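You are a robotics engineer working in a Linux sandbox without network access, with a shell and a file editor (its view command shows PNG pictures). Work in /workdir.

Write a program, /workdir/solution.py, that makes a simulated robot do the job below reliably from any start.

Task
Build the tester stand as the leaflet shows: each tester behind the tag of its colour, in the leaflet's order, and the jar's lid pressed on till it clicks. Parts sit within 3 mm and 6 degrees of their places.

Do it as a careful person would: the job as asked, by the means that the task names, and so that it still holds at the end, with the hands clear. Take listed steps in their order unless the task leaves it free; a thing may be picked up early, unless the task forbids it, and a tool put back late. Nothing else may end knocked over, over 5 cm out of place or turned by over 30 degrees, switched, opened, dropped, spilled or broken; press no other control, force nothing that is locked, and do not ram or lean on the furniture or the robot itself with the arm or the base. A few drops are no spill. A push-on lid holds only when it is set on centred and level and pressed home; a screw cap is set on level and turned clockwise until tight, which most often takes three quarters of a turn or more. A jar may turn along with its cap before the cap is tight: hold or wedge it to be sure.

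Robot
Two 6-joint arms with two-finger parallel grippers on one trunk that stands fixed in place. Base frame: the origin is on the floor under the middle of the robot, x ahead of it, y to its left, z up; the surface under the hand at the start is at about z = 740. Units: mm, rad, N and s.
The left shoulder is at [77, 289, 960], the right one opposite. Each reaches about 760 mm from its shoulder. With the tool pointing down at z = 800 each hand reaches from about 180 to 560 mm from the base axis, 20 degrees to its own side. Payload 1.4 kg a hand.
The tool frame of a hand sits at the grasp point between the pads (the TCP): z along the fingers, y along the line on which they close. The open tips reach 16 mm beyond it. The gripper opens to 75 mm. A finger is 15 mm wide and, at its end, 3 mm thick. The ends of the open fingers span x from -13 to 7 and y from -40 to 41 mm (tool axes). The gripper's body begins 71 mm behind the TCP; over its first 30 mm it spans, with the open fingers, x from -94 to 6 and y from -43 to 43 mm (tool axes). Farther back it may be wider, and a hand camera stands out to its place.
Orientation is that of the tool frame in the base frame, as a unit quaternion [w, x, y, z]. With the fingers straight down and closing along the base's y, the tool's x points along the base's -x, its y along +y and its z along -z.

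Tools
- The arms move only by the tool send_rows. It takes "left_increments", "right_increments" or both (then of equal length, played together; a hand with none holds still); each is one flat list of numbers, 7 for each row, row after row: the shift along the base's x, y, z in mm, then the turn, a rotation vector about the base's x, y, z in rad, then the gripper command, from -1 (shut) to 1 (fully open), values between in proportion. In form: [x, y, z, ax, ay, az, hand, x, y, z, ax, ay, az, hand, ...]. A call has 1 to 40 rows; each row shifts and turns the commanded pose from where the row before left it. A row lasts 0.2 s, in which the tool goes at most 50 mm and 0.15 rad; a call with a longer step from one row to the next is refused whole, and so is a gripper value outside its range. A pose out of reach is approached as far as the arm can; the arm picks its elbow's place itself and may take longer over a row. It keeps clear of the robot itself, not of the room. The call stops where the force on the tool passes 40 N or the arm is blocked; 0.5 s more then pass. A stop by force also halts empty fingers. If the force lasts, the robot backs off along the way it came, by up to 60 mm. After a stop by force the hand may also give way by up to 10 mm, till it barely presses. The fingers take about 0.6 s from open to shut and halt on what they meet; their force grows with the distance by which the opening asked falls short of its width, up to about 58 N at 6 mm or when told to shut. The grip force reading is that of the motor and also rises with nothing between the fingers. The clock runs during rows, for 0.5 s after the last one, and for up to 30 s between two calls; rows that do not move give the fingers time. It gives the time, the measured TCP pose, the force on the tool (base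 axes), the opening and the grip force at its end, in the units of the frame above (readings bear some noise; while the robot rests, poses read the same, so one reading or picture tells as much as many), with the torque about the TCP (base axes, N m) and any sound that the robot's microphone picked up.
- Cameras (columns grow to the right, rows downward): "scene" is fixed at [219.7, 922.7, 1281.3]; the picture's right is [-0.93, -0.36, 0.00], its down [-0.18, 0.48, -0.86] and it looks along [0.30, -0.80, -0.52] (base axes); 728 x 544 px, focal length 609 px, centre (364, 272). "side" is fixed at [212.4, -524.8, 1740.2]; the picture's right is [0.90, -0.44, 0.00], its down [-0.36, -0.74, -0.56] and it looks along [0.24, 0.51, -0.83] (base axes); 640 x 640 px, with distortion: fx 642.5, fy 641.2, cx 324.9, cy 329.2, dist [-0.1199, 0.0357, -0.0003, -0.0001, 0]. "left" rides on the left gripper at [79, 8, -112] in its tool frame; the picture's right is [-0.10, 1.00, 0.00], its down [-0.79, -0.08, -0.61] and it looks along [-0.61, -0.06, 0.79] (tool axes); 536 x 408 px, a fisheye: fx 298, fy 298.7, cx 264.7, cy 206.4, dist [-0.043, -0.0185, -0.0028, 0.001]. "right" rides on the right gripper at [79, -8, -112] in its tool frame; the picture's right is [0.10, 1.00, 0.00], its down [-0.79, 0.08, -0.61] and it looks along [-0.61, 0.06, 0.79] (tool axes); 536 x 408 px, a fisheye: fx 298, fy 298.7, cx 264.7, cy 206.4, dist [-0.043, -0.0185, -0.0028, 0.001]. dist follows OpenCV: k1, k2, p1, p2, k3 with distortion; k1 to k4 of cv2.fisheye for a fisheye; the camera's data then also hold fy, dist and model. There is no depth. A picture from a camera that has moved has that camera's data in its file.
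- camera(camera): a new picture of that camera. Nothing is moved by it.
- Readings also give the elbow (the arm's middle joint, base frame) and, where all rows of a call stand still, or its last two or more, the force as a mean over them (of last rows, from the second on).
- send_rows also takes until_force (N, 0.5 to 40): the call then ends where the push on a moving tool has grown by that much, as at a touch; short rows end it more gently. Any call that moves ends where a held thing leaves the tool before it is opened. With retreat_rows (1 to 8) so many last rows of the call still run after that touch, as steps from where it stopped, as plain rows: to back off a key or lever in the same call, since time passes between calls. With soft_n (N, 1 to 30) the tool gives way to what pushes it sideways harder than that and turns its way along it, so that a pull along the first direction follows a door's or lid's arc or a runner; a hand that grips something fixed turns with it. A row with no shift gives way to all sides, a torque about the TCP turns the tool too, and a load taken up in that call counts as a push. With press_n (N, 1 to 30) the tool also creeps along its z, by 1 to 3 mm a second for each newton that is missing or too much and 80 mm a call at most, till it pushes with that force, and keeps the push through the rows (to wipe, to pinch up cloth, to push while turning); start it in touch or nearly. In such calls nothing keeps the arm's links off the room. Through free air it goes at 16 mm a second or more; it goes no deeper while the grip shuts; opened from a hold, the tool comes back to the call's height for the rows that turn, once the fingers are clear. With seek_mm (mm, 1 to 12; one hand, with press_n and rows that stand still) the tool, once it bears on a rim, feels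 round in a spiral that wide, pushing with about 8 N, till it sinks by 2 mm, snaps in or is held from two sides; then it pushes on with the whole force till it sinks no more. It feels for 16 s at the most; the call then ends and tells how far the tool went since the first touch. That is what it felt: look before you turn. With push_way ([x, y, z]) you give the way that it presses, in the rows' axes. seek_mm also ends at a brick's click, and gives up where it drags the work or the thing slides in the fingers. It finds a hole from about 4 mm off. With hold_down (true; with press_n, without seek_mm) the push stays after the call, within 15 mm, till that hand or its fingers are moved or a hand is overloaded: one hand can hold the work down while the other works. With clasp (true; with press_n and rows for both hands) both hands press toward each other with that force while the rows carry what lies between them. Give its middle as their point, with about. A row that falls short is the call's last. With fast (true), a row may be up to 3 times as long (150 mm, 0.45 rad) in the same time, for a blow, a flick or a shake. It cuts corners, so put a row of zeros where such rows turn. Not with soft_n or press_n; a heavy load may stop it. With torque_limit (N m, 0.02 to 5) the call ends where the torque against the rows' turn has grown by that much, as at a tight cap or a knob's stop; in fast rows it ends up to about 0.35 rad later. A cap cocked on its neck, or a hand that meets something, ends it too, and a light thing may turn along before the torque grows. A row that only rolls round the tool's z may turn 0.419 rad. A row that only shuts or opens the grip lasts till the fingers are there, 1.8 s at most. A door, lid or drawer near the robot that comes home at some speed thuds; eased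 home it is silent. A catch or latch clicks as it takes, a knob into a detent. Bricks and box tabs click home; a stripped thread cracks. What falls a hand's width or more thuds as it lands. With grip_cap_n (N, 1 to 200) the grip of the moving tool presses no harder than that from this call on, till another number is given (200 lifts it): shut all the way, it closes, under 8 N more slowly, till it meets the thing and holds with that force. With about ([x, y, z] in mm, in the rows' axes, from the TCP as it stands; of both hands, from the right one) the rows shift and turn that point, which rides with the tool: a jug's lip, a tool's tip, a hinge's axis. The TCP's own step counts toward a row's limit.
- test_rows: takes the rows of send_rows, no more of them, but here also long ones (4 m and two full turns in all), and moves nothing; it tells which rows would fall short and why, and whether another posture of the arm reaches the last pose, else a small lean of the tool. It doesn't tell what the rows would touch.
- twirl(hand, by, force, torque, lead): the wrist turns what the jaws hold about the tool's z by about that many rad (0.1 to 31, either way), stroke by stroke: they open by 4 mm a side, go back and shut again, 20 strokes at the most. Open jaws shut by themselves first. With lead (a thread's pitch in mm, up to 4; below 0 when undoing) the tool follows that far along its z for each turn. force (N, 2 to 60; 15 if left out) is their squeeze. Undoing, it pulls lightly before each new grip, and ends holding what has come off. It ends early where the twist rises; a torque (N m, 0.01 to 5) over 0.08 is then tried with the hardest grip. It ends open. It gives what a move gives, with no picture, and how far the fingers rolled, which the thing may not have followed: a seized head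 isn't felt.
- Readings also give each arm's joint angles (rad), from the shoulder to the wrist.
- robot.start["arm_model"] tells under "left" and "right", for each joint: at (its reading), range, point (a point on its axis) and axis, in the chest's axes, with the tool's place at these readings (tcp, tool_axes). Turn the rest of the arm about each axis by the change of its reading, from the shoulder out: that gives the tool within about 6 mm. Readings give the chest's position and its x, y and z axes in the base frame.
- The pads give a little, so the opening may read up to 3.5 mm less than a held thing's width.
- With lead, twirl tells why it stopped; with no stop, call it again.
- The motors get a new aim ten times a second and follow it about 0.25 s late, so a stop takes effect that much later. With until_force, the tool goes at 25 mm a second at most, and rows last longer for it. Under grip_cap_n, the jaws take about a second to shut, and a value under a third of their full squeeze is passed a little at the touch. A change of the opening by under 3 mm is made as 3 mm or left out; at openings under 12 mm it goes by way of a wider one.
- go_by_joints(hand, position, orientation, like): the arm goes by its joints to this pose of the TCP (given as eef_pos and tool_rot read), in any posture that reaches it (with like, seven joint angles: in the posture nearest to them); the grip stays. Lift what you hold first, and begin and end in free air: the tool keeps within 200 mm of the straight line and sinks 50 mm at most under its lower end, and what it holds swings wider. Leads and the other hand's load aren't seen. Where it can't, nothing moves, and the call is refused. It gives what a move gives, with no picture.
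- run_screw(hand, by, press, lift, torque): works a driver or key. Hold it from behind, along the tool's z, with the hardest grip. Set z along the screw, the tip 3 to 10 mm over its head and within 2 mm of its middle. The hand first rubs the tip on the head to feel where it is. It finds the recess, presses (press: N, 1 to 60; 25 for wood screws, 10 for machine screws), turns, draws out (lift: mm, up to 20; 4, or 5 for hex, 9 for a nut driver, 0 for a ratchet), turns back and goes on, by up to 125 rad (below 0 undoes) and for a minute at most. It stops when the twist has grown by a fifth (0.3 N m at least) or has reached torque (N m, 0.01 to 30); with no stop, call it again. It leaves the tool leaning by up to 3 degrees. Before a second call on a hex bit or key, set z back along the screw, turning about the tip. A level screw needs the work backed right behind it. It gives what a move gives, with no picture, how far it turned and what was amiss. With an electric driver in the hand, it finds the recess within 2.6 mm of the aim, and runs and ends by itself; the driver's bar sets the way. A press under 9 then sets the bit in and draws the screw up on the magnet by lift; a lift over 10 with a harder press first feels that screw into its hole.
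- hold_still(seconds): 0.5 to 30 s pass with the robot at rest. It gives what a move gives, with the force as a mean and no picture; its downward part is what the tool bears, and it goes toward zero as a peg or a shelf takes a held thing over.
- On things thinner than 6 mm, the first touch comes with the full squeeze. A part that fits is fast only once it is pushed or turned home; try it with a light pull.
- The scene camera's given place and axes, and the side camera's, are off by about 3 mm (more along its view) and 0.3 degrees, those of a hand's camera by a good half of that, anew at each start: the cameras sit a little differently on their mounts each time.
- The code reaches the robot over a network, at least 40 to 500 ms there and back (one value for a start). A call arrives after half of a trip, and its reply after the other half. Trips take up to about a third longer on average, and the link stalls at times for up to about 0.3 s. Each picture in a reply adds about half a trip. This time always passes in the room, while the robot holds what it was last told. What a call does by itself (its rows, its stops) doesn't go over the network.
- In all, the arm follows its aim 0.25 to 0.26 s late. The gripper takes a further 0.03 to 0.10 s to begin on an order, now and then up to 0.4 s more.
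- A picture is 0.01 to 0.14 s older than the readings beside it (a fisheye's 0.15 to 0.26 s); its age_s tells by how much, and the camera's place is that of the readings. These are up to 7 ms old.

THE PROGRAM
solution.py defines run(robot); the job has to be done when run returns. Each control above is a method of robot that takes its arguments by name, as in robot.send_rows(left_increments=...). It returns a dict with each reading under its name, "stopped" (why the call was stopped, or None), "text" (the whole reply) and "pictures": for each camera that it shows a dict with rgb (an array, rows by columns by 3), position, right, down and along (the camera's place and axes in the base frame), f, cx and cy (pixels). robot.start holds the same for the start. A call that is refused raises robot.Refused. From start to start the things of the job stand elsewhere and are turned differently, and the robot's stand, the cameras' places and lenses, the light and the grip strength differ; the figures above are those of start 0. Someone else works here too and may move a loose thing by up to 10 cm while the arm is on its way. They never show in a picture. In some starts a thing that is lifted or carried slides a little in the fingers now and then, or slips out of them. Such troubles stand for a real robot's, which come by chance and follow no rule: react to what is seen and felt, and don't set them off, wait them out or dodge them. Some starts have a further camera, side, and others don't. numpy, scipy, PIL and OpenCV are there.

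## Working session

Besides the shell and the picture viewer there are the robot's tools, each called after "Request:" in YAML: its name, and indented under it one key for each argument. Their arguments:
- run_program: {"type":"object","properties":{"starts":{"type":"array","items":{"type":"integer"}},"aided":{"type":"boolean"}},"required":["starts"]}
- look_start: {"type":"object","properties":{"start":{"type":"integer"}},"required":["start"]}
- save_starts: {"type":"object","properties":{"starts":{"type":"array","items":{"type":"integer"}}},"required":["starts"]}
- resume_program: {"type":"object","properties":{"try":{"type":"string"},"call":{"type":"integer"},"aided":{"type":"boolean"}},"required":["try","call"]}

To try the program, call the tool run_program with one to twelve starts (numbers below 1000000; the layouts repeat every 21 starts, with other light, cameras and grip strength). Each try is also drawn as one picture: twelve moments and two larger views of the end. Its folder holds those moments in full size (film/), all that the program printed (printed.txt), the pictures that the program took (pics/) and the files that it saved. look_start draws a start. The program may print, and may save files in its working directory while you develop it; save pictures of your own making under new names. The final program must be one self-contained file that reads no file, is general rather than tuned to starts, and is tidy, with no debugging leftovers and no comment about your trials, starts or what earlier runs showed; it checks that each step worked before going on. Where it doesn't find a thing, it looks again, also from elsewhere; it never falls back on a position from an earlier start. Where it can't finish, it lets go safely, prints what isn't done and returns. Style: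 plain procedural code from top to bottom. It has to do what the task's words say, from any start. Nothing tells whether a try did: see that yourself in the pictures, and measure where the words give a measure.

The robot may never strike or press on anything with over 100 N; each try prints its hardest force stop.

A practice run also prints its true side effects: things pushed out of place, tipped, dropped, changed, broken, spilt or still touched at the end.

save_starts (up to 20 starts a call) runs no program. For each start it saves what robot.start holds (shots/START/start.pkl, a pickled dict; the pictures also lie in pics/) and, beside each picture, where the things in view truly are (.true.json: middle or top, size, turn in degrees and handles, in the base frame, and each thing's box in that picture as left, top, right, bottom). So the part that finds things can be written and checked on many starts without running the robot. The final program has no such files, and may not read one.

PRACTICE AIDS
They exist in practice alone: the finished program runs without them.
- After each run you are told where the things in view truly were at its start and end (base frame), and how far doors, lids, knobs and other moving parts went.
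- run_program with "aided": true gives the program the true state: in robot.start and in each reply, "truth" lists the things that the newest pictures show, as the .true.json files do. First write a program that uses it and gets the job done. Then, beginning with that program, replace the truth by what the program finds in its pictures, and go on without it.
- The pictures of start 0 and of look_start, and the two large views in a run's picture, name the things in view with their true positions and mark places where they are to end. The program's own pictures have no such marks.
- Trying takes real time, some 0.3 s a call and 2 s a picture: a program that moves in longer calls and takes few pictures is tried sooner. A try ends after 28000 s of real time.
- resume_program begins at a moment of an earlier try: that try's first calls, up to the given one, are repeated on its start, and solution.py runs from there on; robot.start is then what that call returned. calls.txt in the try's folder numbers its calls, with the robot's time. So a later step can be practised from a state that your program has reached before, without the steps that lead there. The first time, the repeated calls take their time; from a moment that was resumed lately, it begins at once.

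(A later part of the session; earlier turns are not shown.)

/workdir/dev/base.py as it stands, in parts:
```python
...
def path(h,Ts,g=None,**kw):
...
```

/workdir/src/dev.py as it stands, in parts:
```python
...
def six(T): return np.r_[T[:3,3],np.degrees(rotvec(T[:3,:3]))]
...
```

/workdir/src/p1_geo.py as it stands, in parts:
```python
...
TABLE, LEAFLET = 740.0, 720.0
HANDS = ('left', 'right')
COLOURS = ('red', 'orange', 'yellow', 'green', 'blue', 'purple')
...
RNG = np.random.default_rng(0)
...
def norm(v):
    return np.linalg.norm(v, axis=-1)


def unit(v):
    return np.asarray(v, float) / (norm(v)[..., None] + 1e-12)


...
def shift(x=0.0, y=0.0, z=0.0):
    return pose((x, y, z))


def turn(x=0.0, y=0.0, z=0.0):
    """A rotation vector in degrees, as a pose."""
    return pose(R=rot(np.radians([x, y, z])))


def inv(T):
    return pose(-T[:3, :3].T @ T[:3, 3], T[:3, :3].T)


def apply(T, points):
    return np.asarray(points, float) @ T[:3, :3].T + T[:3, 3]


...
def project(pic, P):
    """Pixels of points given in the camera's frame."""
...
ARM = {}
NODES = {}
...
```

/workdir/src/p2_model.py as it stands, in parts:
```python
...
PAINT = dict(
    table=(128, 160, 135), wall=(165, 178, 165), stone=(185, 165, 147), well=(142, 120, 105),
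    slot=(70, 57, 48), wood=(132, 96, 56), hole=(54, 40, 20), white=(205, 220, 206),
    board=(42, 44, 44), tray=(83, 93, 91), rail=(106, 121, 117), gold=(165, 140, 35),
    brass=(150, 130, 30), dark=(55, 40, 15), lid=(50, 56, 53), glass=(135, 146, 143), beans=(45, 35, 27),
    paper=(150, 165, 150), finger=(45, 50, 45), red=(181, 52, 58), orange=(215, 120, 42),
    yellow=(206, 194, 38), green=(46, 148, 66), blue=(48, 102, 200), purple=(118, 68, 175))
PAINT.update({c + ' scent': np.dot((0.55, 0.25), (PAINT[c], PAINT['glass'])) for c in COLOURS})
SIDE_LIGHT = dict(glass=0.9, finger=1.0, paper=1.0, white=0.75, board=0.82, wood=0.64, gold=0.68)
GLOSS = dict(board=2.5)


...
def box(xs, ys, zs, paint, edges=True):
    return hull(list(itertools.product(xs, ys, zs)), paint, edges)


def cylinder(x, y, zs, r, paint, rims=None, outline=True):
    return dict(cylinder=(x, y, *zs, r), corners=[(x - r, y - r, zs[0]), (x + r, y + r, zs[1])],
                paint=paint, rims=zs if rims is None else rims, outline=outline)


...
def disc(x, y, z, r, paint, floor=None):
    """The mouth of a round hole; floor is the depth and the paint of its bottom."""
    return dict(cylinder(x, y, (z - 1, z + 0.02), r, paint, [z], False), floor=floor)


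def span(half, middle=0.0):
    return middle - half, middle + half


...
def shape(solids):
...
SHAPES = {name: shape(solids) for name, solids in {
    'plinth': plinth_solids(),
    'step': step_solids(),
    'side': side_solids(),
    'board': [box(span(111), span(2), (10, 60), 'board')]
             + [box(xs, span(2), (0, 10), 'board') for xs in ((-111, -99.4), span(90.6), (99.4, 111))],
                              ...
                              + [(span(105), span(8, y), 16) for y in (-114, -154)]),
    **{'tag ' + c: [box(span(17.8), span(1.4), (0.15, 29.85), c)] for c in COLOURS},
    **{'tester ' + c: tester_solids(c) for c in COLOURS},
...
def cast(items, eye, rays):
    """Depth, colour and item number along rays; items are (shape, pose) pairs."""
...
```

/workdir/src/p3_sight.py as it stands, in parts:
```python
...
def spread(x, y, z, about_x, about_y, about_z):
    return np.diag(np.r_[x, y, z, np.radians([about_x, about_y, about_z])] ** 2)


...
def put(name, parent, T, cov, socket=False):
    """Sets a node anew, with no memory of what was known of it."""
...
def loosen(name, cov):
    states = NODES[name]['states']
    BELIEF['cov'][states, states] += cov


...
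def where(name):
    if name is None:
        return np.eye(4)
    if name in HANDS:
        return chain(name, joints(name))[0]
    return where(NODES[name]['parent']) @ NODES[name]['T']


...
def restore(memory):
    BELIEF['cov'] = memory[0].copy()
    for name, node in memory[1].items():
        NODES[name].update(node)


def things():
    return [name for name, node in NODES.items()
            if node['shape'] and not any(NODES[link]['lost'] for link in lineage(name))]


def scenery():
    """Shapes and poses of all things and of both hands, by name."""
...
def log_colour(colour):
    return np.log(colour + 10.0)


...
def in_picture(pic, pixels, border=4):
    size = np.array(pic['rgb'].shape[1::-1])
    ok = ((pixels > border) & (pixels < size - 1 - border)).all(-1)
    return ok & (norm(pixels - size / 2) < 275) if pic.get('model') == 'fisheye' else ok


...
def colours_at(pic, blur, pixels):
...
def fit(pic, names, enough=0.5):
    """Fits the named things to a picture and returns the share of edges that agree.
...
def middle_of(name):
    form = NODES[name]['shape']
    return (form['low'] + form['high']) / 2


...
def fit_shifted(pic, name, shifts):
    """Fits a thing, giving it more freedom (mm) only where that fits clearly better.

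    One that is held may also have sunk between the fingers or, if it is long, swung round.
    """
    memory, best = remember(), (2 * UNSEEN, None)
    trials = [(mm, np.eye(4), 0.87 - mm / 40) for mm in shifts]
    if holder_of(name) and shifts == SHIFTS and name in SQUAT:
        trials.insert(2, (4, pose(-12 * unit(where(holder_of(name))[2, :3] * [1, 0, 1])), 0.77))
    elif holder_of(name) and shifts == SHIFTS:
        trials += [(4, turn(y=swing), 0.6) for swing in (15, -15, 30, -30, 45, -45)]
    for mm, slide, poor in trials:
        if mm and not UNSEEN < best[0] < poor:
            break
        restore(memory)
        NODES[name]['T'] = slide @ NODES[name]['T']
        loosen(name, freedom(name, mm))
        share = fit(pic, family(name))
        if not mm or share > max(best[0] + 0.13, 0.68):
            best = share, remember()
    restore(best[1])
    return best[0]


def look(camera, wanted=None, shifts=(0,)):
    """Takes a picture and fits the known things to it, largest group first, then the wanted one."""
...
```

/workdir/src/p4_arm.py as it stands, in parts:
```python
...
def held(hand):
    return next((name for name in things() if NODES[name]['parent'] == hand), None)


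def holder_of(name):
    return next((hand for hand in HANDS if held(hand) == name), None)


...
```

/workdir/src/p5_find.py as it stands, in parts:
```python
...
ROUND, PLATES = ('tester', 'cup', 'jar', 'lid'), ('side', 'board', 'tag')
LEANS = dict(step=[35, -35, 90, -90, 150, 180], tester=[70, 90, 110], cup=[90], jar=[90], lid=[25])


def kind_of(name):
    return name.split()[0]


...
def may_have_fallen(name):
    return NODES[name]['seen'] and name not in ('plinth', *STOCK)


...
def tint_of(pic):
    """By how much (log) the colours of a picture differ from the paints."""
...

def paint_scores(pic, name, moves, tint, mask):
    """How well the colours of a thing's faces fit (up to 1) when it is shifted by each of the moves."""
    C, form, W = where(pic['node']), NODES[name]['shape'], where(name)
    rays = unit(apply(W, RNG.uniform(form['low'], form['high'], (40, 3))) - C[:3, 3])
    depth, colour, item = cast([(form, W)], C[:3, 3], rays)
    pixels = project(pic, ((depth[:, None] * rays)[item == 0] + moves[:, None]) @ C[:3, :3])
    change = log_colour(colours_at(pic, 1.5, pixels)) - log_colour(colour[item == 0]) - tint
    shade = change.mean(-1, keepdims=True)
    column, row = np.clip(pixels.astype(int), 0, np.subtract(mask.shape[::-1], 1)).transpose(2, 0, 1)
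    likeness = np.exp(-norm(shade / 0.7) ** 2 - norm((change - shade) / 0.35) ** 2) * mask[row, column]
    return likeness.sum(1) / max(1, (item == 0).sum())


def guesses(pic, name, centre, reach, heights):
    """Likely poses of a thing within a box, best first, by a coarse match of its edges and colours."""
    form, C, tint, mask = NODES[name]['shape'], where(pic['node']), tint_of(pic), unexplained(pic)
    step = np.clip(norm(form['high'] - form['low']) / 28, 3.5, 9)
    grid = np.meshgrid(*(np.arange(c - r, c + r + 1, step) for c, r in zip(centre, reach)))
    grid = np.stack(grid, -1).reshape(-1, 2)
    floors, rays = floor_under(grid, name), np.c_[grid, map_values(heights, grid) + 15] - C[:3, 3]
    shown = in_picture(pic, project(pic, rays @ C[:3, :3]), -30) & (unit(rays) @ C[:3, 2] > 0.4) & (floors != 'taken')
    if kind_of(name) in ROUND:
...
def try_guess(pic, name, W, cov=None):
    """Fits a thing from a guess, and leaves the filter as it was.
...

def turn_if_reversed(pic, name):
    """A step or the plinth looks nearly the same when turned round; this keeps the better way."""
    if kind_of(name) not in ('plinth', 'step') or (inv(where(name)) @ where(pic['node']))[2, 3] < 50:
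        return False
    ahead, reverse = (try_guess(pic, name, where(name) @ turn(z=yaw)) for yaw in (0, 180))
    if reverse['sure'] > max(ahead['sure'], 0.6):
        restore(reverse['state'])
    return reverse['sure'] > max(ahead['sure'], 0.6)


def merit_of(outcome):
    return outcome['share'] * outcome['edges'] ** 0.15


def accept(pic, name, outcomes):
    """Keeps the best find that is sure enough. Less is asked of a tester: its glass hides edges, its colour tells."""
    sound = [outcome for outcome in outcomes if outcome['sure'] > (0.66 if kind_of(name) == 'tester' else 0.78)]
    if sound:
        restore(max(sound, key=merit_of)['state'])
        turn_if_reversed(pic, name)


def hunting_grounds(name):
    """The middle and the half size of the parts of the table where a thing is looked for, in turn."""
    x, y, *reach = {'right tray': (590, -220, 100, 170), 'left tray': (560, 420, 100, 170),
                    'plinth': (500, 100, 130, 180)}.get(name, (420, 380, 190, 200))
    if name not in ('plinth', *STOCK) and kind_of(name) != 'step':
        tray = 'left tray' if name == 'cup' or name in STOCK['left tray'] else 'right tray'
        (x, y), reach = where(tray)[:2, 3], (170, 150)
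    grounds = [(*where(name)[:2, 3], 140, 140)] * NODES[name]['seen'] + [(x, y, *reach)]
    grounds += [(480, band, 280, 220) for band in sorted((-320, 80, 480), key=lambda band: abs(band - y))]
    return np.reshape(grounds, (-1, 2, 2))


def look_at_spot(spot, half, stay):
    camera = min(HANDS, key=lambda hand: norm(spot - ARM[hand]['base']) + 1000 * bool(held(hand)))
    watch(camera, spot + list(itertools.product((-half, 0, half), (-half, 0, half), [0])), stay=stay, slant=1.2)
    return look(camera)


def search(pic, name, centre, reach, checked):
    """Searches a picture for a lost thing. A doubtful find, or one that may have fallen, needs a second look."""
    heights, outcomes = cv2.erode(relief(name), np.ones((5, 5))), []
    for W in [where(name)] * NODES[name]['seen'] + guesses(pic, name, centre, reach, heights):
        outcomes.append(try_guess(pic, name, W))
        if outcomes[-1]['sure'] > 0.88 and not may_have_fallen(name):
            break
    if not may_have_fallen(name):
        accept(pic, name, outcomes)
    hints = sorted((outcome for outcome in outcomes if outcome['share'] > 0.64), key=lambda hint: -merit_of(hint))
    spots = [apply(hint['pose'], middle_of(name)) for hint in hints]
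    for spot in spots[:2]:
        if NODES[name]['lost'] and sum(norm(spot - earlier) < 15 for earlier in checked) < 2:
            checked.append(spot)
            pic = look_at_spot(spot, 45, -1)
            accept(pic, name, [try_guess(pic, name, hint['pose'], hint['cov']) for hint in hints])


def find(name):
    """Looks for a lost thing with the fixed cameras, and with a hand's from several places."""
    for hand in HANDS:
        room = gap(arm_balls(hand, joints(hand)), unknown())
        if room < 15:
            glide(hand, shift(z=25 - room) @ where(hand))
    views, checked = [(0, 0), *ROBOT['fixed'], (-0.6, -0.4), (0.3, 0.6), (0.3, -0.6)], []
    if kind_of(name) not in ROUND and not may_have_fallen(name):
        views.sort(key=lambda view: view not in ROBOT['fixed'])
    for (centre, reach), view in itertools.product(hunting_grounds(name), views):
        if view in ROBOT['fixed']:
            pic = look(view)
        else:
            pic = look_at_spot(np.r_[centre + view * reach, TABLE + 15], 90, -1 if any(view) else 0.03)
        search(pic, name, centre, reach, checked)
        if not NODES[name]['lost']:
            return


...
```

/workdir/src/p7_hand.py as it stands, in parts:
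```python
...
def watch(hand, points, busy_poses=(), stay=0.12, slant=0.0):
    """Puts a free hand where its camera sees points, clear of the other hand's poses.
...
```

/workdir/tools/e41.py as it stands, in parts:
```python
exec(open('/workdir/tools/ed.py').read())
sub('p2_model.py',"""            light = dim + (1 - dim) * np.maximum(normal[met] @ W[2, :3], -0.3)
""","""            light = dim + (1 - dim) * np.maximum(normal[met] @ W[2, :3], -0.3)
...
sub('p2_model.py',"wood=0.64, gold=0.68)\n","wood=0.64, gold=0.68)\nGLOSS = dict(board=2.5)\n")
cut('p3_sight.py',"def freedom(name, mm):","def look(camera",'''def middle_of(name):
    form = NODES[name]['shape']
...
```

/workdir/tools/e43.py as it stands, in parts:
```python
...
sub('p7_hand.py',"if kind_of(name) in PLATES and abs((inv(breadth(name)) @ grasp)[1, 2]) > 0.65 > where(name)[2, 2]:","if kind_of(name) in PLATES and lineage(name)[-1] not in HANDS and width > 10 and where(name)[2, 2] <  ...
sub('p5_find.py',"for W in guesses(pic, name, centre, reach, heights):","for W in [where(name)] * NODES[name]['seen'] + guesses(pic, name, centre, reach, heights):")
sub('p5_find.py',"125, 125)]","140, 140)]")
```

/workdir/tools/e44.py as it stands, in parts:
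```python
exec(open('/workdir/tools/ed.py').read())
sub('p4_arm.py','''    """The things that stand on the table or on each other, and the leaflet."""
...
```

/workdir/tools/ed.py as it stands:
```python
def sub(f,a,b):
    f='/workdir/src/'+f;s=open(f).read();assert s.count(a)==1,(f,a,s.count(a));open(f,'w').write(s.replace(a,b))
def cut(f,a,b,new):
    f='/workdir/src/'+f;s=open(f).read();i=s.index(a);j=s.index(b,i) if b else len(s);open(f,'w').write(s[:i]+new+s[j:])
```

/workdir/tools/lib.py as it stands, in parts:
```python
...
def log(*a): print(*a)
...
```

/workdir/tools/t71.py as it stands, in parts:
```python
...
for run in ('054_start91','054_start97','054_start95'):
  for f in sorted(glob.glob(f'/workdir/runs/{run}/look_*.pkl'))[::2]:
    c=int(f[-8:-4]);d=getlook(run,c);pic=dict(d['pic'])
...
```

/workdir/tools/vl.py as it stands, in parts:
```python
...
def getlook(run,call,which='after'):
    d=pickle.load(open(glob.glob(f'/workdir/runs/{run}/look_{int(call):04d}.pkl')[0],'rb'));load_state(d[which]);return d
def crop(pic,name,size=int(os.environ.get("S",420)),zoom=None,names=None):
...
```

View /workdir/viz/v.png

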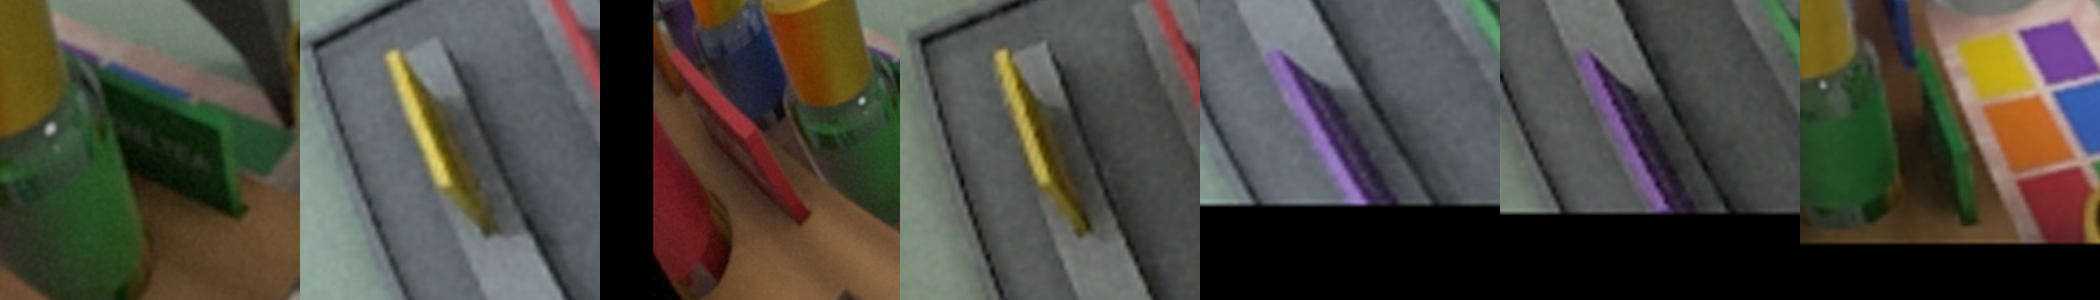

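```bash
cd /workdir && cat tools/lib.py src/dev.py; cat tools/ed.py mk.sh tr.sh; cat tools/t67.py
```

```text
import sys,glob,os
sys.path[:0]=['/workdir/tools']
_src=''.join(open(f).read() for f in sorted(glob.glob('/workdir/src/p[0-9]*.py')))+open('/workdir/src/dev.py').read()
exec(compile(_src,'all','exec'))
from mont import mont
def log(*a): print(*a)
def truth(s):
    T={}
    for f in glob.glob(f'/workdir/shots/{s}/pics/*.true.json'):
        for t in json.load(open(f))['things']: T[(t['name'],tuple(t['centre']))]=t
    return [t for k,t in sorted(T.items())]
class Fake:
    def __init__(s,n): s.start=pickle.load(open(f'/workdir/shots/{n}/start.pkl','rb'))
    def camera(s,camera): return dict(pictures={camera:s.start['pictures'][camera]})
def begin(n,tr=True):
    NODES.clear();ARM.clear();BELIEF['cov']=np.zeros((0,0));connect(Fake(n))
    if tr:from_truth(truth(n))
def draw(eye,at,f=500,size=(420,340),balls=None):
    eye,at=np.array(eye,float),np.array(at,float);z=unit(at-eye);x=unit(np.cross(z,UP));C=pose(eye,np.c_[x,np.cross(z,x),z])
    pic=dict(f=f,cx=size[0]/2,cy=size[1]/2);uv=np.stack(np.meshgrid(np.arange(size[0]),np.arange(size[1])),-1).reshape(-1,2)
    im=cast(list(scenery().values()),eye,sight_line(pic,uv)@C[:3,:3].T)[1].reshape(size[1],size[0],3)[...,::-1].astype(np.uint8).copy()
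    for b in ([] if balls is None else balls):
        P=apply(inv(C),b[:3]);cv2.circle(im,tuple(project(pic,P).astype(int)),int(b[3]*f/norm(P)),(0,0,255))
    return im
def worst(balls,skip=()):
    o=[(gap(balls,[(NODES[n]['shape'],where(n))]),n) for n in things() if n not in skip and lineage(n)[-1] not in HANDS]+[(gap(balls,[f]),'furn%d'%k) for k,f in enumerate(FURNITURE)]
    return [(round(float(a),1),n) for a,n in sorted(o)[:3]]
def pose_arm(h,T,op=None):
    ARM[h]['read']=solve(h,T)[0]-NODES[h]['T']
    if op is not None:ARM[h]['opening']=op


# ---------------------------------------------------------------- dev only
import pickle,time,os,json
np.set_printoptions(precision=2,suppress=True,linewidth=200)
DEV=dict(calls=0,pics=0,t0=time.time())
class Link:
    def __init__(s,robot): s.r=robot;s.start=robot.start;s.Refused=robot.Refused
    def __getattr__(s,k):
        def f(**kw):
            DEV['calls']+=1;r=getattr(s.r,k)(**kw)
            if 'truth' in r:DEV['truth']=r['truth']
            if k!='camera' and (r.get('stopped') or 'short' in r['text']):log('!!',r['stopped'],[l for l in r['text'].split('\n') if 'short' in l])
            if k!='camera':[log('KEY',x,r[x]) for x in r if not any(w in x for w in('left','right','chest')) and x not in('t','stopped','text','pictures','truth','stops so far')]
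            if k=='camera' and 'heard' in r:log('SOUND',r['heard'])
            return r
        return f
def log(*a):
    with open('log.txt','a') as f:print('[%d %ds]'%(DEV['calls'],time.time()-DEV['t0']),*a,file=f)
def overlay(pic,names=None,k=1.5):
    it=scenery();s=edge_samples(pic,names or things(),it);d,q=find_edges(pic,s,2)
    im=cv2.resize(pic['rgb'][...,::-1],None,fx=k,fy=k,interpolation=cv2.INTER_CUBIC);im=np.clip(im*1.2,0,255).astype(np.uint8)
    for u,dd,qq in zip(s['pixel'],d,q):
        cv2.circle(im,tuple(np.round(((u+.5)*k-.5)*16).astype(int)),10,(0,255,0) if qq>0 and abs(dd)<1 else (0,0,255),-1,cv2.LINE_AA,4)
    return np.ascontiguousarray(im[::-1,::-1]) if pic.get('model')=='fisheye' else im
def state():
    return dict(nodes={n:{k:v for k,v in d.items() if k!='shape'} for n,d in NODES.items()},cov=BELIEF['cov'],arm=ARM,robot={k:v for k,v in ROBOT.items() if k not in('link','reply')},calls=DEV['calls'])
def load_state(st):
    NODES.clear();ARM.clear()
    for n,d in st['nodes'].items():NODES[n]=dict({'socket':d['parent'] is not None and n.split()[0] not in('step','cup','jar','lid'),**d},shape=SHAPES.get(n if n in SHAPES else n.split()[0]))
    BELIEF['cov']=st['cov'];[put('mount '+h,None,st['arm'][h]['chest'],spread(.1,.1,.1,.01,.01,.01)) for h in HANDS if 'mount '+h not in NODES];ARM.update(st['arm']);[a.setdefault('bracket',a.get('mount')) for a in ARM.values()];ROBOT.update(st['robot']);DEV['calls']=st['calls']
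def checkpoint(tag):
    pickle.dump(state(),open('ck_%s.pkl'%tag.replace(' ','_'),'wb'));log('== checkpoint',tag,'call',DEV['calls'])
_look=look
def look(camera,*wanted,**kw):
    before=pickle.dumps(state());t=time.process_time();pic=_look(camera,*wanted,**kw)
    pickle.dump(dict(before=pickle.loads(before),after=state(),pic={k:v for k,v in pic.items() if isinstance(k,str)},wanted=wanted,truth=DEV.get('truth')),open('look_%04d.pkl'%DEV['calls'],'wb'))
    log('look',camera,{str(k):round(float(v),2) for k,v in pic['share'].items()},'%.1fs'%(time.process_time()-t))
    return pic
def six(T): return np.r_[T[:3,3],np.degrees(rotvec(T[:3,:3]))]
def from_truth(tr):
    P=lambda t:shift(*t['centre'][:2],t['foot_top_z'][0])@turn(z=t['yaw'])
    g=lambda n:[P(t) for t in tr if n in t['name']]
    declare_things()
    for n,T in (('plinth',g('plinth')[0]),('left tray',g('name board')[0]@shift(z=-8)),('right tray',g('red tester')[0]@shift(z=-8))):
        put(n,None,T,on_surface(1,1));NODES[n]['lost']=False
    for n,T in zip(('step 1','step 2'),sorted(g('wooden'),key=lambda T:T[0,3])):
        par='left tray' if T[2,3]>743 else None;put(n,par,inv(where(par))@T,on_surface(1,1));NODES[n]['lost']=False
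def true_error(name):
    tr=DEV.get('truth') or [];P=lambda t:shift(*t['centre'][:2],t['foot_top_z'][0])@turn(z=t['yaw'])
    pl=[P(t) for t in tr if 'plinth' in t['name']]
    if not pl:return None
    c=[(norm(np.array(t['centre'])[:2]-where(name)[:2,3])+abs(t['foot_top_z'][0]-where(name)[2,3]),k) for k,t in enumerate(tr) if all(w in t['name'] or w.isdigit() for w in name.split())]
    if not c:return None
    t=tr[min(c)[1]];return six(inv(pl[0]@inv(where('plinth'))@ideal_seat(name))@P(t))[[0,1,2,5]],t['tilt']
_send=send
def send(hand,commands,grips=None,**kw):
    a=ARM[hand];q0=a['read'].copy();r=_send(hand,commands,grips,**kw)
    with open('sends.pkl','ab') as f:pickle.dump(dict(call=DEV['calls'],hand=hand,q0=q0,cmd=np.array(commands),q1=a['read'].copy(),held=held(hand),by=sys._getframe(2).f_code.co_name,force=ROBOT['reply'][hand+'_contact_force']),f)
    return r
import sys
def resume(robot,path):
    ROBOT['link']=Link(robot);load_state(pickle.load(open('/workdir/runs/'+path,'rb')));ROBOT['reply']=robot.start
def report():
    tr=DEV['start truth'] or [];P=lambda t:shift(*t['centre'][:2],t['foot_top_z'][0])@turn(z=t['yaw'])
    o=[]
    for n,key,T in (('plinth','plinth',np.eye(4)),('left tray','name board',shift(z=8)),('right tray','red tester',shift(z=8)),('step 1','wooden',np.eye(4)),('step 2','wooden',np.eye(4))):
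        c=[apart(where(n)@T,P(t)) for t in tr if key in t['name']]
        o.append(n[:2]+(' %d/%d'%min(c) if c and not NODES[n]['lost'] else ' --'))
    for n in ('cup','jar','lid'):o.append('%s %s %s'%(n,(NODES[n]['parent'] or 'T')[0],'--' if NODES[n]['lost'] else NODES[n]['T'][:2,3].round().astype(int).tolist()))
    log('FOUND',' | '.join(o))
_build,_survey,_bring,_run=build,survey,bring_plinth,run
def build(hand,name):_build(hand,name);checkpoint(name)
def survey():_survey();report();checkpoint('found')
def bring_plinth():_bring();checkpoint('dragged')
def run(robot):
    DEV['start truth']=robot.start.get('truth')
    try:_run(Link(robot));log('END')
    except Exception:
        import traceback;log('CRASH',traceback.format_exc());print('crash')
def go_on(robot,path,first):
    resume(robot,path);names=list(BASES)
    try:
        for name,hand,_,_ in build_order()[names.index(first):]:build(hand,name)
        inspect();print('built')
    except Trouble as e:log('GAVE UP',e);print('gave up',e)
    withdraw()
DROP={}
_aim=aim
def aim(hand,name):
    if DROP.get(name):
        k=DROP[name].pop(0);path=route(hand,tool_for(name,entry_pose(name,ENTRY[kind_of(name)][3]+18)))[1][:k]
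        drive(hand,path);hang(name,None);NODES[name]['lost']=True;g=ARM[hand]['grip']=min(1,(ARM[hand]['hold']+14)/37.5-1)
        send(hand,[ARM[hand]['aim']]*3,[g,g,g]);checkpoint(name+' dropped');raise Trouble('DROPPED '+name)
    return _aim(hand,name)
def true_pose(name):
    c=[t for t in DEV.get('truth') or [] if all(w in t['name'] or w.isdigit() for w in name.split())];m=apply(where(name),middle_of(name))
    if not c:return None
    t=min(c,key=lambda t:norm(t['centre']-m));return (m-t['centre']).round(1),t['tilt'],t['yaw']
_find=find
def find(name):
    s=NODES[name]['seen'];_find(name)
    if s:log('REFOUND',name,not NODES[name]['lost'],apply(where(name),middle_of(name)).round(),np.degrees(np.arccos(where(name)[2,2])).round(),yaw_of(where(name)).round(),true_pose(name));checkpoint(name+' refound')
def trial(robot,path,drops,names=None):
    resume(robot,path);DROP.update(drops)
    for name,hand,_,_ in build_order():
        if name in (names or drops):
            try:build(hand,name);print('built',name)
            except Trouble as e:
                log('GAVE UP',e);print('gave up',name,e);NODES[name]['seen']=False
                if held('left') or held('right') or name in FRAME:break
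            except Exception:
                import traceback;log('CRASH',traceback.format_exc());print('crash');break
def sub(f,a,b):
    f='/workdir/src/'+f;s=open(f).read();assert s.count(a)==1,(f,a,s.count(a));open(f,'w').write(s.replace(a,b))
def cut(f,a,b,new):
    f='/workdir/src/'+f;s=open(f).read();i=s.index(a);j=s.index(b,i) if b else len(s);open(f,'w').write(s[:i]+new+s[j:])
#!/bin/sh
# mk.sh RUN_startN tag 'drops' ['names'] : dev build that resumes at a checkpoint
echo "def run(robot):trial(robot,'$1/ck_$2.pkl',$3,${4:-None})" > dev/xr.py; ./b.sh dev/xr.py
grep -h "checkpoint $(echo $2 | tr _ ' ') call" runs/$1/log.txt | tail -1
#!/bin/sh
# tr.sh RUN : troubles of a batch
grep -HE "TROUBLE|!!|RELAY|CRASH${2:+|$2}" runs/$1_*/log.txt | sed -E 's/runs.[0-9]+_start//; s/.log.txt:\[([0-9]+) [0-9]+s\]/ \1/; s/TROUBLE//; s/  +/ /g; s/([0-9]\.[0-9])[0-9]+/\1/g' | cut -c1-120 | awk '{k=$1" "$3$4$5$6$7; if(k!=p)print; p=k}'
exec(open('/workdir/tools/vl.py').read().split("if __name__")[0])
ims=[]
for c in (569,571,573,577,579,581):
    d=getlook('051_start84',c);pic=dict(d['pic']);name='tester blue'
    W=shift(685,-350,760)@turn(z=168)@breadth(name)@turn(x=-108)@inv(breadth(name))@shift(z=-36)
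    if W[0,2]<0:W=shift(685,-350,760)@turn(z=168)@breadth(name)@turn(x=108)@inv(breadth(name))@shift(z=-36)
    o=try_guess(pic,name,W);print(c,round(o['share'],2),round(o['sure'],2),o.get('edges'),apply(o['pose'],middle_of(name)).round(),o['pose'][:3,2].round(2))
    restore(o['state']);ims.append(crop(pic,name,260))
cv2.imwrite('/workdir/viz/v.png',np.hstack(ims))
```

```bash
cd /workdir && cat > tools/t72.py <<'E'
exec(open('/workdir/tools/vl.py').read().split("if __name__")[0])
import re
L=[]
for run in sorted(glob.glob('/workdir/runs/054_start*')):
    r=run.split('/')[-1]
    if r.endswith('93'):continue
    for l in open(run+'/log.txt'):
        m=re.match(r"\[(\d+) \d+s\] look .*'cup'",l)
        if m:L.append((r,int(m[1])))
print(len(L))
paper=cylinder(0, 0, (50, 80), 11, 'paper', [], False)
M={'old':SHAPES['cup'],
 'A':shape([cylinder(0,0,(0,50),19.2,'brass'),disc(0,0,50,17.4,'dark'),paper]),
 'B':shape([cylinder(0,0,(0,1),18.2,'brass',[],False),cylinder(0,0,(1,50),19.4,'brass'),disc(0,0,50,17.4,'dark'),paper]),
 'C':shape([cylinder(0,0,(0.5,50),19,'brass'),disc(0,0,50,17.4,'dark'),paper]),
 }
R={k:[] for k in M};kinds=[]
for r,c in L:
    for k,form in M.items():
        SHAPES['cup']=form;d=getlook(r,c);pic=dict(d['pic'])
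        loosen('cup',spread(1,1,1,.5,.5,.5));T=NODES['cup']['T']
        R[k].append((fit(pic,['cup'],0.1),*six(inv(T)@NODES['cup']['T'])[:3]))
    kinds.append('held' if holder_of('cup') else 'seat' if NODES['cup']['socket'] else 'tray')
kinds=np.array(kinds)
for k in M:
    a=np.array(R[k])
    print(k,[(q,a[(kinds==q)&(a[:,0]>0),0].mean().round(3),np.percentile(a[(kinds==q)&(a[:,0]>0),0],10).round(2)) for q in('tray','held','seat')],abs(a[:,1:]).mean(0))
for k,form in M.items():
    SHAPES['cup']=form;o=[]
    for c in (552,554,556,558,560,562,566,568,570,572,574,576,579,582):
        d=getlook('054_start93',c);pic=dict(d['pic']);NODES['cup']['seen']=True
        W=shift(506,221,760)@turn(x=90)@shift(z=-25)
        g=try_guess(pic,'cup',W);o.append('%.2f/%.2f'%(g['share'],g['sure']))
    print(k,*o)
E
sed -i 's/^def log(\*a): print(\*a)/def log(*a): os.environ.get("Q") or print(*a)/' tools/lib.py; Q=1 python tools/t72.py
```

```text
144
old [('tray', np.float64(0.902), np.float64(0.8)), ('held', np.float64(0.762), np.float64(0.59)), ('seat', np.float64(0.906), np.float64(0.78))] [0.25 0.2  0.21]
A [('tray', np.float64(0.897), np.float64(0.8)), ('held', np.float64(0.753), np.float64(0.52)), ('seat', np.float64(0.851), np.float64(0.61))] [0.27 0.27 0.18]
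B [('tray', np.float64(0.888), np.float64(0.77)), ('held', np.float64(0.767), np.float64(0.5)), ('seat', np.float64(0.819), np.float64(0.62))] [0.34 0.31 0.16]
C [('tray', np.float64(0.899), np.float64(0.8)), ('held', np.float64(0.767), np.float64(0.59)), ('seat', np.float64(0.886), np.float64(0.71))] [0.24 0.23 0.18]
old 0.78/0.67 0.62/0.34 0.75/0.60 0.88/0.48 0.74/0.43 0.59/0.53 0.57/0.48 0.90/0.51 0.74/0.42 0.48/0.26 0.96/0.73 0.87/0.52 0.75/0.75 0.71/0.71
A 0.63/0.55 0.65/0.37 0.69/0.58 0.51/0.29 0.63/0.34 0.58/0.47 0.68/0.60 0.49/0.29 0.55/0.33 0.60/0.34 0.85/0.66 0.49/0.30 0.00/0.00 0.00/0.00
B 0.62/0.39 0.52/0.48 0.59/0.37 0.45/0.21 0.34/0.28 0.53/0.27 0.66/0.46 0.61/0.25 0.47/0.34 0.74/0.36 0.82/0.63 0.41/0.19 0.00/0.00 0.00/0.00
C 0.66/0.60 0.64/0.36 0.71/0.58 0.49/0.28 0.31/0.26 0.62/0.47 0.70/0.61 0.56/0.33 0.74/0.43 0.55/0.28 0.90/0.67 0.52/0.48 0.00/0.00 0.00/0.00
```

```bash
cd /workdir && cat > tools/t73.py <<'E'
exec(open('/workdir/tools/vl.py').read().split("if __name__")[0])
ims=[]
for c in (552,554,556,562,566,572,574):
    d=getlook('054_start93',c);pic=dict(d['pic']);NODES['cup']['seen']=True
    W=shift(506,221,760)@turn(x=90)@shift(z=-25)
    g=try_guess(pic,'cup',W);restore(g['state']);im=crop(pic,'cup',300);cv2.putText(im,'%d %.2f'%(c,g['share']),(4,16),0,.55,(255,255,255));ims.append(im)
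cv2.imwrite('/workdir/viz/v.png',np.hstack(ims))
E
python tools/t73.py
```

```text
   guess cup [510. 198. 758.] 91.0 -6.0 0.8 42 43
   guess cup [504. 199. 755.] 94.0 2.0 0.62 27 45
   guess cup [506. 200. 762.] 91.0 -5.0 0.75 40 40
   guess cup [508. 201. 759.] 91.0 -2.0 0.63 42 42
   guess cup [500. 203. 757.] 95.0 -6.0 0.63 42 46
   guess cup [499. 200. 756.] 102.0 -1.0 0.5 27 51
   guess cup [508. 196. 759.] 90.0 -4.0 0.96 38 40
```

View /workdir/viz/v.png

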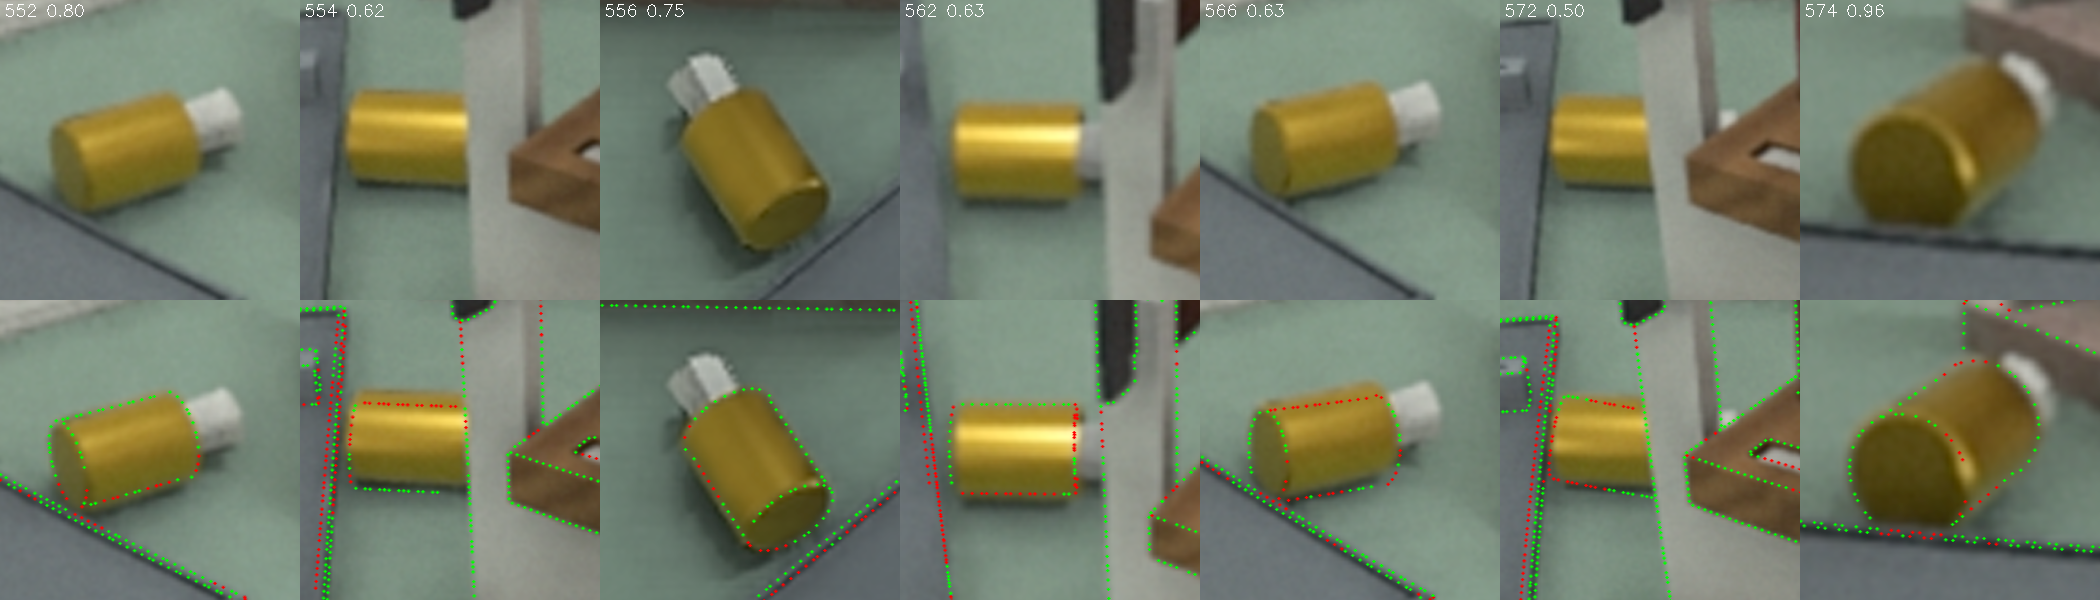

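```bash
cd /workdir && cat > tools/e1.py <<'E'
exec(open('/workdir/tools/ed.py').read())
sub('p2_model.py',"""PAINT.update({c + ' scent': np.dot((0.55, 0.25), (PAINT[c], PAINT['glass'])) for c in COLOURS})
""","""PAINT.update({c + ' scent': np.dot((0.55, 0.25), (PAINT[c], PAINT['glass'])) for c in COLOURS})
PAINT.update({c + ' text': np.dot((0.65, 0.35), (PAINT[c], PAINT['board' if c == 'yellow' else 'white']))
              for c in COLOURS})
""")
sub('p2_model.py',"""[box(span(17.8), span(1.4), (0.15, 29.85), c)] for c in COLOURS},""",
"""[box(span(17.8), span(1.4), (0.15, 29.85), c),
                    box(span(13), span(1.42), (18, 22), c + ' text', False)] for c in COLOURS},""")
sub('p2_model.py',"paper=(150, 165, 150)","paper=(165, 170, 162)")
sub('p5_find.py','''def paint_scores(''','''def likeness(pic, pixels, colours, tint):
    """How much (up to 1) pixels are like some colours, in light or in shade."""
    change = log_colour(colours_at(pic, 1.5, pixels)) - log_colour(colours) - tint
    shade = change.mean(-1, keepdims=True)
    return np.exp(-norm(shade / 0.7) ** 2 - norm((change - shade) / 0.35) ** 2)


def paint_scores(''')
cut('p5_find.py',"""    change = log_colour(colours_at(pic, 1.5, pixels)) - log_colour(colour[item == 0]) - tint""","def guesses(",'''    column, row = np.clip(pixels.astype(int), 0, np.subtract(mask.shape[::-1], 1)).transpose(2, 0, 1)
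    return (likeness(pic, pixels, colour[item == 0], tint) * mask[row, column]).sum(1) / max(1, (item == 0).sum())


''')
sub('p5_find.py','''def turn_if_reversed(''','''def colour_lead(pic, name, W):
    """By how much the colours of a picture fit better with a thing at the pose W, where the two poses differ."""
    C, form, poses = where(pic['node']), NODES[name]['shape'], (W, where(name))
    rays = unit(np.vstack([apply(V, RNG.uniform(form['low'], form['high'], (1500, 3))) for V in poses]) - C[:3, 3])
    new, old = (cast({**scenery(), name: (form, V)}.values(), C[:3, 3], rays)[1] for V in poses)
    pixels, tint = project(pic, rays @ C[:3, :3]), tint_of(pic)
    telling = (norm(new - old) > 10) & in_picture(pic, pixels)
    return (likeness(pic, pixels, new, tint) - likeness(pic, pixels, old, tint)) @ telling / (telling.sum() + 100)


def turn_if_reversed(''')
sub('p3_sight.py',"for mm, slide, poor in trials:","for mm, slid, poor in trials:")
sub('p3_sight.py',"NODES[name]['T'] = slide @","NODES[name]['T'] = slid @")
E
python tools/e1.py; cat > tools/t74.py <<'E'
exec(open('/workdir/tools/vl.py').read().split("if __name__")[0])
import re
H=dict(tag=15,cup=25,jar=22)
ims=[]
for run in sorted(glob.glob('/workdir/runs/0[2-9]*_start*')):
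    r=run.split('/')[-1]
    if not os.path.exists(run+'/log.txt'):continue
    t=open(run+'/log.txt').read()
    for m in re.finditer(r"\[(\d+) \d+s\] REFOUND (tag \w+|cup|jar) True \[[^\]]*\] (\S+)",t):
        if float(m[3])<45:continue
        name,c0=m[2],int(m[1]);o=[];first=None
        for f in sorted(glob.glob(run+'/look_*.pkl')):
            c=int(f[-8:-4])
            if not c0<c<c0+14:continue
            d=getlook(r,c);pic=dict(d['pic'])
            if name not in things() or holder_of(name) or pic['share'].get(name,0)<0.5:continue
            h=H[kind_of(name)];o.append('%d:%.2f'%(c,colour_lead(pic,name,where(name)@shift(z=h)@turn(x=180)@shift(z=-h))))
            if first is None:
                first=crop(pic,name,150)[:150].copy();C=where(pic['node'])
                P=project(pic,apply(inv(C)@where(name),np.array([[0,0,0],[0,0,30.]])));v=unit(P[1]-P[0])*(-1 if pic.get('model')=='fisheye' else 1)
                cv2.arrowedLine(first,(20,130),tuple((np.array([20,130])+18*v).astype(int)),(0,0,255),2,tipLength=.4);cv2.putText(first,'%d %s'%(len(ims),o[-1].split(':')[1]),(4,14),0,.45,(255,255,255));ims.append(first)
        if o:print(len(ims)-1,r,name,*o)
while len(ims)%10:ims.append(0*ims[0])
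cv2.imwrite('/workdir/viz/v.png',np.vstack([np.hstack(ims[k:k+10]) for k in range(0,len(ims),10)]))
E
Q=1 python tools/t74.py
```

```text
0 049_start73 cup 713:-0.26 716:-0.18 721:0.12
1 054_start88 tag green 418:0.54 421:0.53 424:0.26
2 054_start88 tag green 437:0.52 440:0.43 445:0.29
3 054_start93 cup 579:0.64 582:0.60
```

View /workdir/viz/v.png

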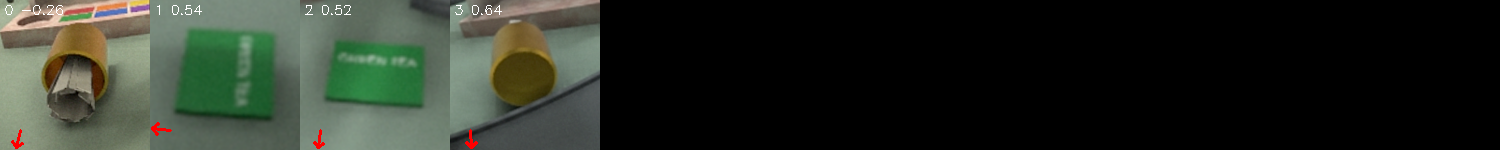

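```bash
cd /workdir && cat > tools/e1.py <<'E'
exec(open('/workdir/tools/ed.py').read())
cut('p5_find.py','def turn_if_reversed(','def merit_of(','''def turn_if_reversed(pic, name):
    """Some things look nearly the same when turned round, or when they lie end for end; this keeps the better way."""
    kind, node = kind_of(name), NODES[name]
    if kind in WAISTS and where(name)[2, 2] < 0.7 and not holder_of(name):
        reversal = shift(z=2 * WAISTS[kind]) @ turn(x=180)
        if colour_lead(pic, name, where(name) @ reversal) > 0.25:
            put(name, node['parent'], node['T'] @ reversal, spread(2, 2, 2, 2, 2, 2))
            return True
    elif kind in ('plinth', 'step') and (inv(where(name)) @ where(pic['node']))[2, 3] > 50:
        ahead, reverse = (try_guess(pic, name, where(name) @ turn(z=yaw)) for yaw in (0, 180))
        if reverse['sure'] > max(ahead['sure'], 0.6):
            restore(reverse['state'])
            return True
    return False


''')
sub('p5_find.py',"cup=[90], jar=[90], lid=[25])\n","cup=[90], jar=[90], lid=[25])\nWAISTS = dict(tag=15, cup=25, jar=22)\n")
cut('p5_find.py','def accept(','def hunting_grounds(','''def accept(pic, name, outcomes):
    """Keeps the best find that is sure enough. Less is asked of glass and brass, whose edges show poorly."""
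    bar = 0.66 if kind_of(name) == 'tester' else 0.7 if name == 'cup' and may_have_fallen(name) else 0.78
    sound = [outcome for outcome in outcomes if outcome['sure'] > bar]
    if sound:
        restore(max(sound, key=merit_of)['state'])
        turn_if_reversed(pic, name)


''')
cut('p5_find.py','def look_at_spot(','def search(','''def look_at(points, stay, slant):
    camera = min(HANDS, key=lambda hand: norm(points.mean(0) - ARM[hand]['base']) + 1000 * bool(held(hand)))
    watch(camera, points, stay=stay, slant=slant)
    return look(camera)


''')
cut('p5_find.py',"    spots = [apply(hint['pose'], middle_of(name)) for hint in hints]","def find(",'''    for points in [apply(hint['pose'], NODES[name]['shape']['skin']) for hint in hints[:2]]:
        if NODES[name]['lost'] and sum(norm(points.mean(0) - earlier) < 15 for earlier in checked) < 2:
            checked.append(points.mean(0))
            pic = look_at(points, -1, 0.8)
            accept(pic, name, [try_guess(pic, name, hint['pose'], hint['cov']) for hint in hints])


''')
sub('p5_find.py',"""            pic = look_at_spot(np.r_[centre + view * reach, TABLE + 15], 90, -1 if any(view) else 0.03)
""","""            square = list(itertools.product((-90, 0, 90), (-90, 0, 90), [TABLE + 15]))
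            pic = look_at(np.r_[centre + view * reach, 0] + square, -1 if any(view) else 0.03, 1.2)
""")
E
python tools/e1.py; grep -n "look_at_spot" src/*.py; du -sh runs; df -h /workdir | tail -1
python - <<'E'
import pickle
d=pickle.load(open('/workdir/runs/054_start93/look_0552.pkl','rb'));pickle.dump(d['before'],open('/workdir/runs/054_start93/ck_X.pkl','wb'))
E
./mk.sh 054_start93 X '{}' "['cup']"; grep -n "^55[012]" runs/054_start93/calls.txt | cut -c1-100
```

```text
28G	runs
/dev/vda        252G   30G   52G  37% /
550:550 1155.4 s send_rows
551:551 1157.3 s send_rows
552:552 1157.7 s camera
```

Request:
resume_program:
  try: "054_start93"
  call: 551

```text
start 93: the program ran to its end; ended at 1414 s after 91 calls; force stops 0; side effects: none; picture: runs/055_start93/film.png
truly, at the start (base frame, mm): pink stone plinth middle [527.0, 28.0, 750.0], turned -41.0 degrees; stepped side middle [583.0, 449.0, 825.0], turned 9.0 degrees; stepped side middle [625.0, 456.0, 825.0], turned 9.0 degrees; wooden step middle [410.0, 367.0, 754.0], turned -81.0 degrees; wooden step middle [485.0, 378.0, 754.0], turned -81.0 degrees; name board middle [547.0, 388.0, 778.0], turned -81.0 degrees; red scent tag middle [465.0, -205.0, 763.0], turned -90.0 degrees; red tester middle [579.0, -275.0, 784.0], turned -90.0 degrees; orange scent tag middle [465.0, -345.0, 763.0], turned -90.0 degrees; orange tester middle [639.0, -205.0, 784.0], turned -90.0 degrees; yellow scent tag middle [425.0, -205.0, 763.0], turned -90.0 degrees; yellow tester middle [639.0, -275.0, 784.0], turned -90.0 degrees; green scent tag middle [465.0, -275.0, 763.0], turned -90.0 degrees; green tester middle [579.0, -345.0, 784.0], turned -90.0 degrees; blue scent tag middle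 [425.0, -345.0, 763.0], turned -90.0 degrees; blue tester middle [639.0, -345.0, 784.0], turned -90.0 degrees
truly, at the end (base frame, mm): pink stone plinth middle [408.0, 51.0, 750.0], turned -36.0 degrees; stepped side middle [502.0, 19.0, 825.0], turned -36.0 degrees; stepped side middle [347.0, 129.0, 825.0], turned -36.0 degrees; wooden step middle [403.0, 45.0, 798.0], turned -36.0 degrees; wooden step middle [433.0, 87.0, 832.0], turned -35.0 degrees; name board middle [453.0, 115.0, 905.0], turned -36.0 degrees; red scent tag middle [376.0, 107.0, 846.0], turned -35.0 degrees; red tester middle [390.0, 126.0, 864.0], turned -41.0 degrees; orange scent tag middle [424.0, 74.0, 846.0], turned -35.0 degrees; orange tester middle [437.0, 93.0, 864.0], turned -42.0 degrees; yellow scent tag middle [471.0, 40.0, 846.0], turned -36.0 degrees; yellow tester middle [484.0, 59.0, 864.0], turned -43.0 degrees; green scent tag middle [347.0, 66.0, 812.0], turned -36.0 degrees; green tester middle [360.0, 85.0, 830.0], turned -31.0 degrees; blue scent tag middle [394.0, 33.0, 812.0], turned -36.0 degrees; blue tester middle [407.0, 51.0, 830.0], turned -40.0 degrees
Trying again, as the cup has shifted.
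Trying again, as the cup lies the other way round.
built cup
```

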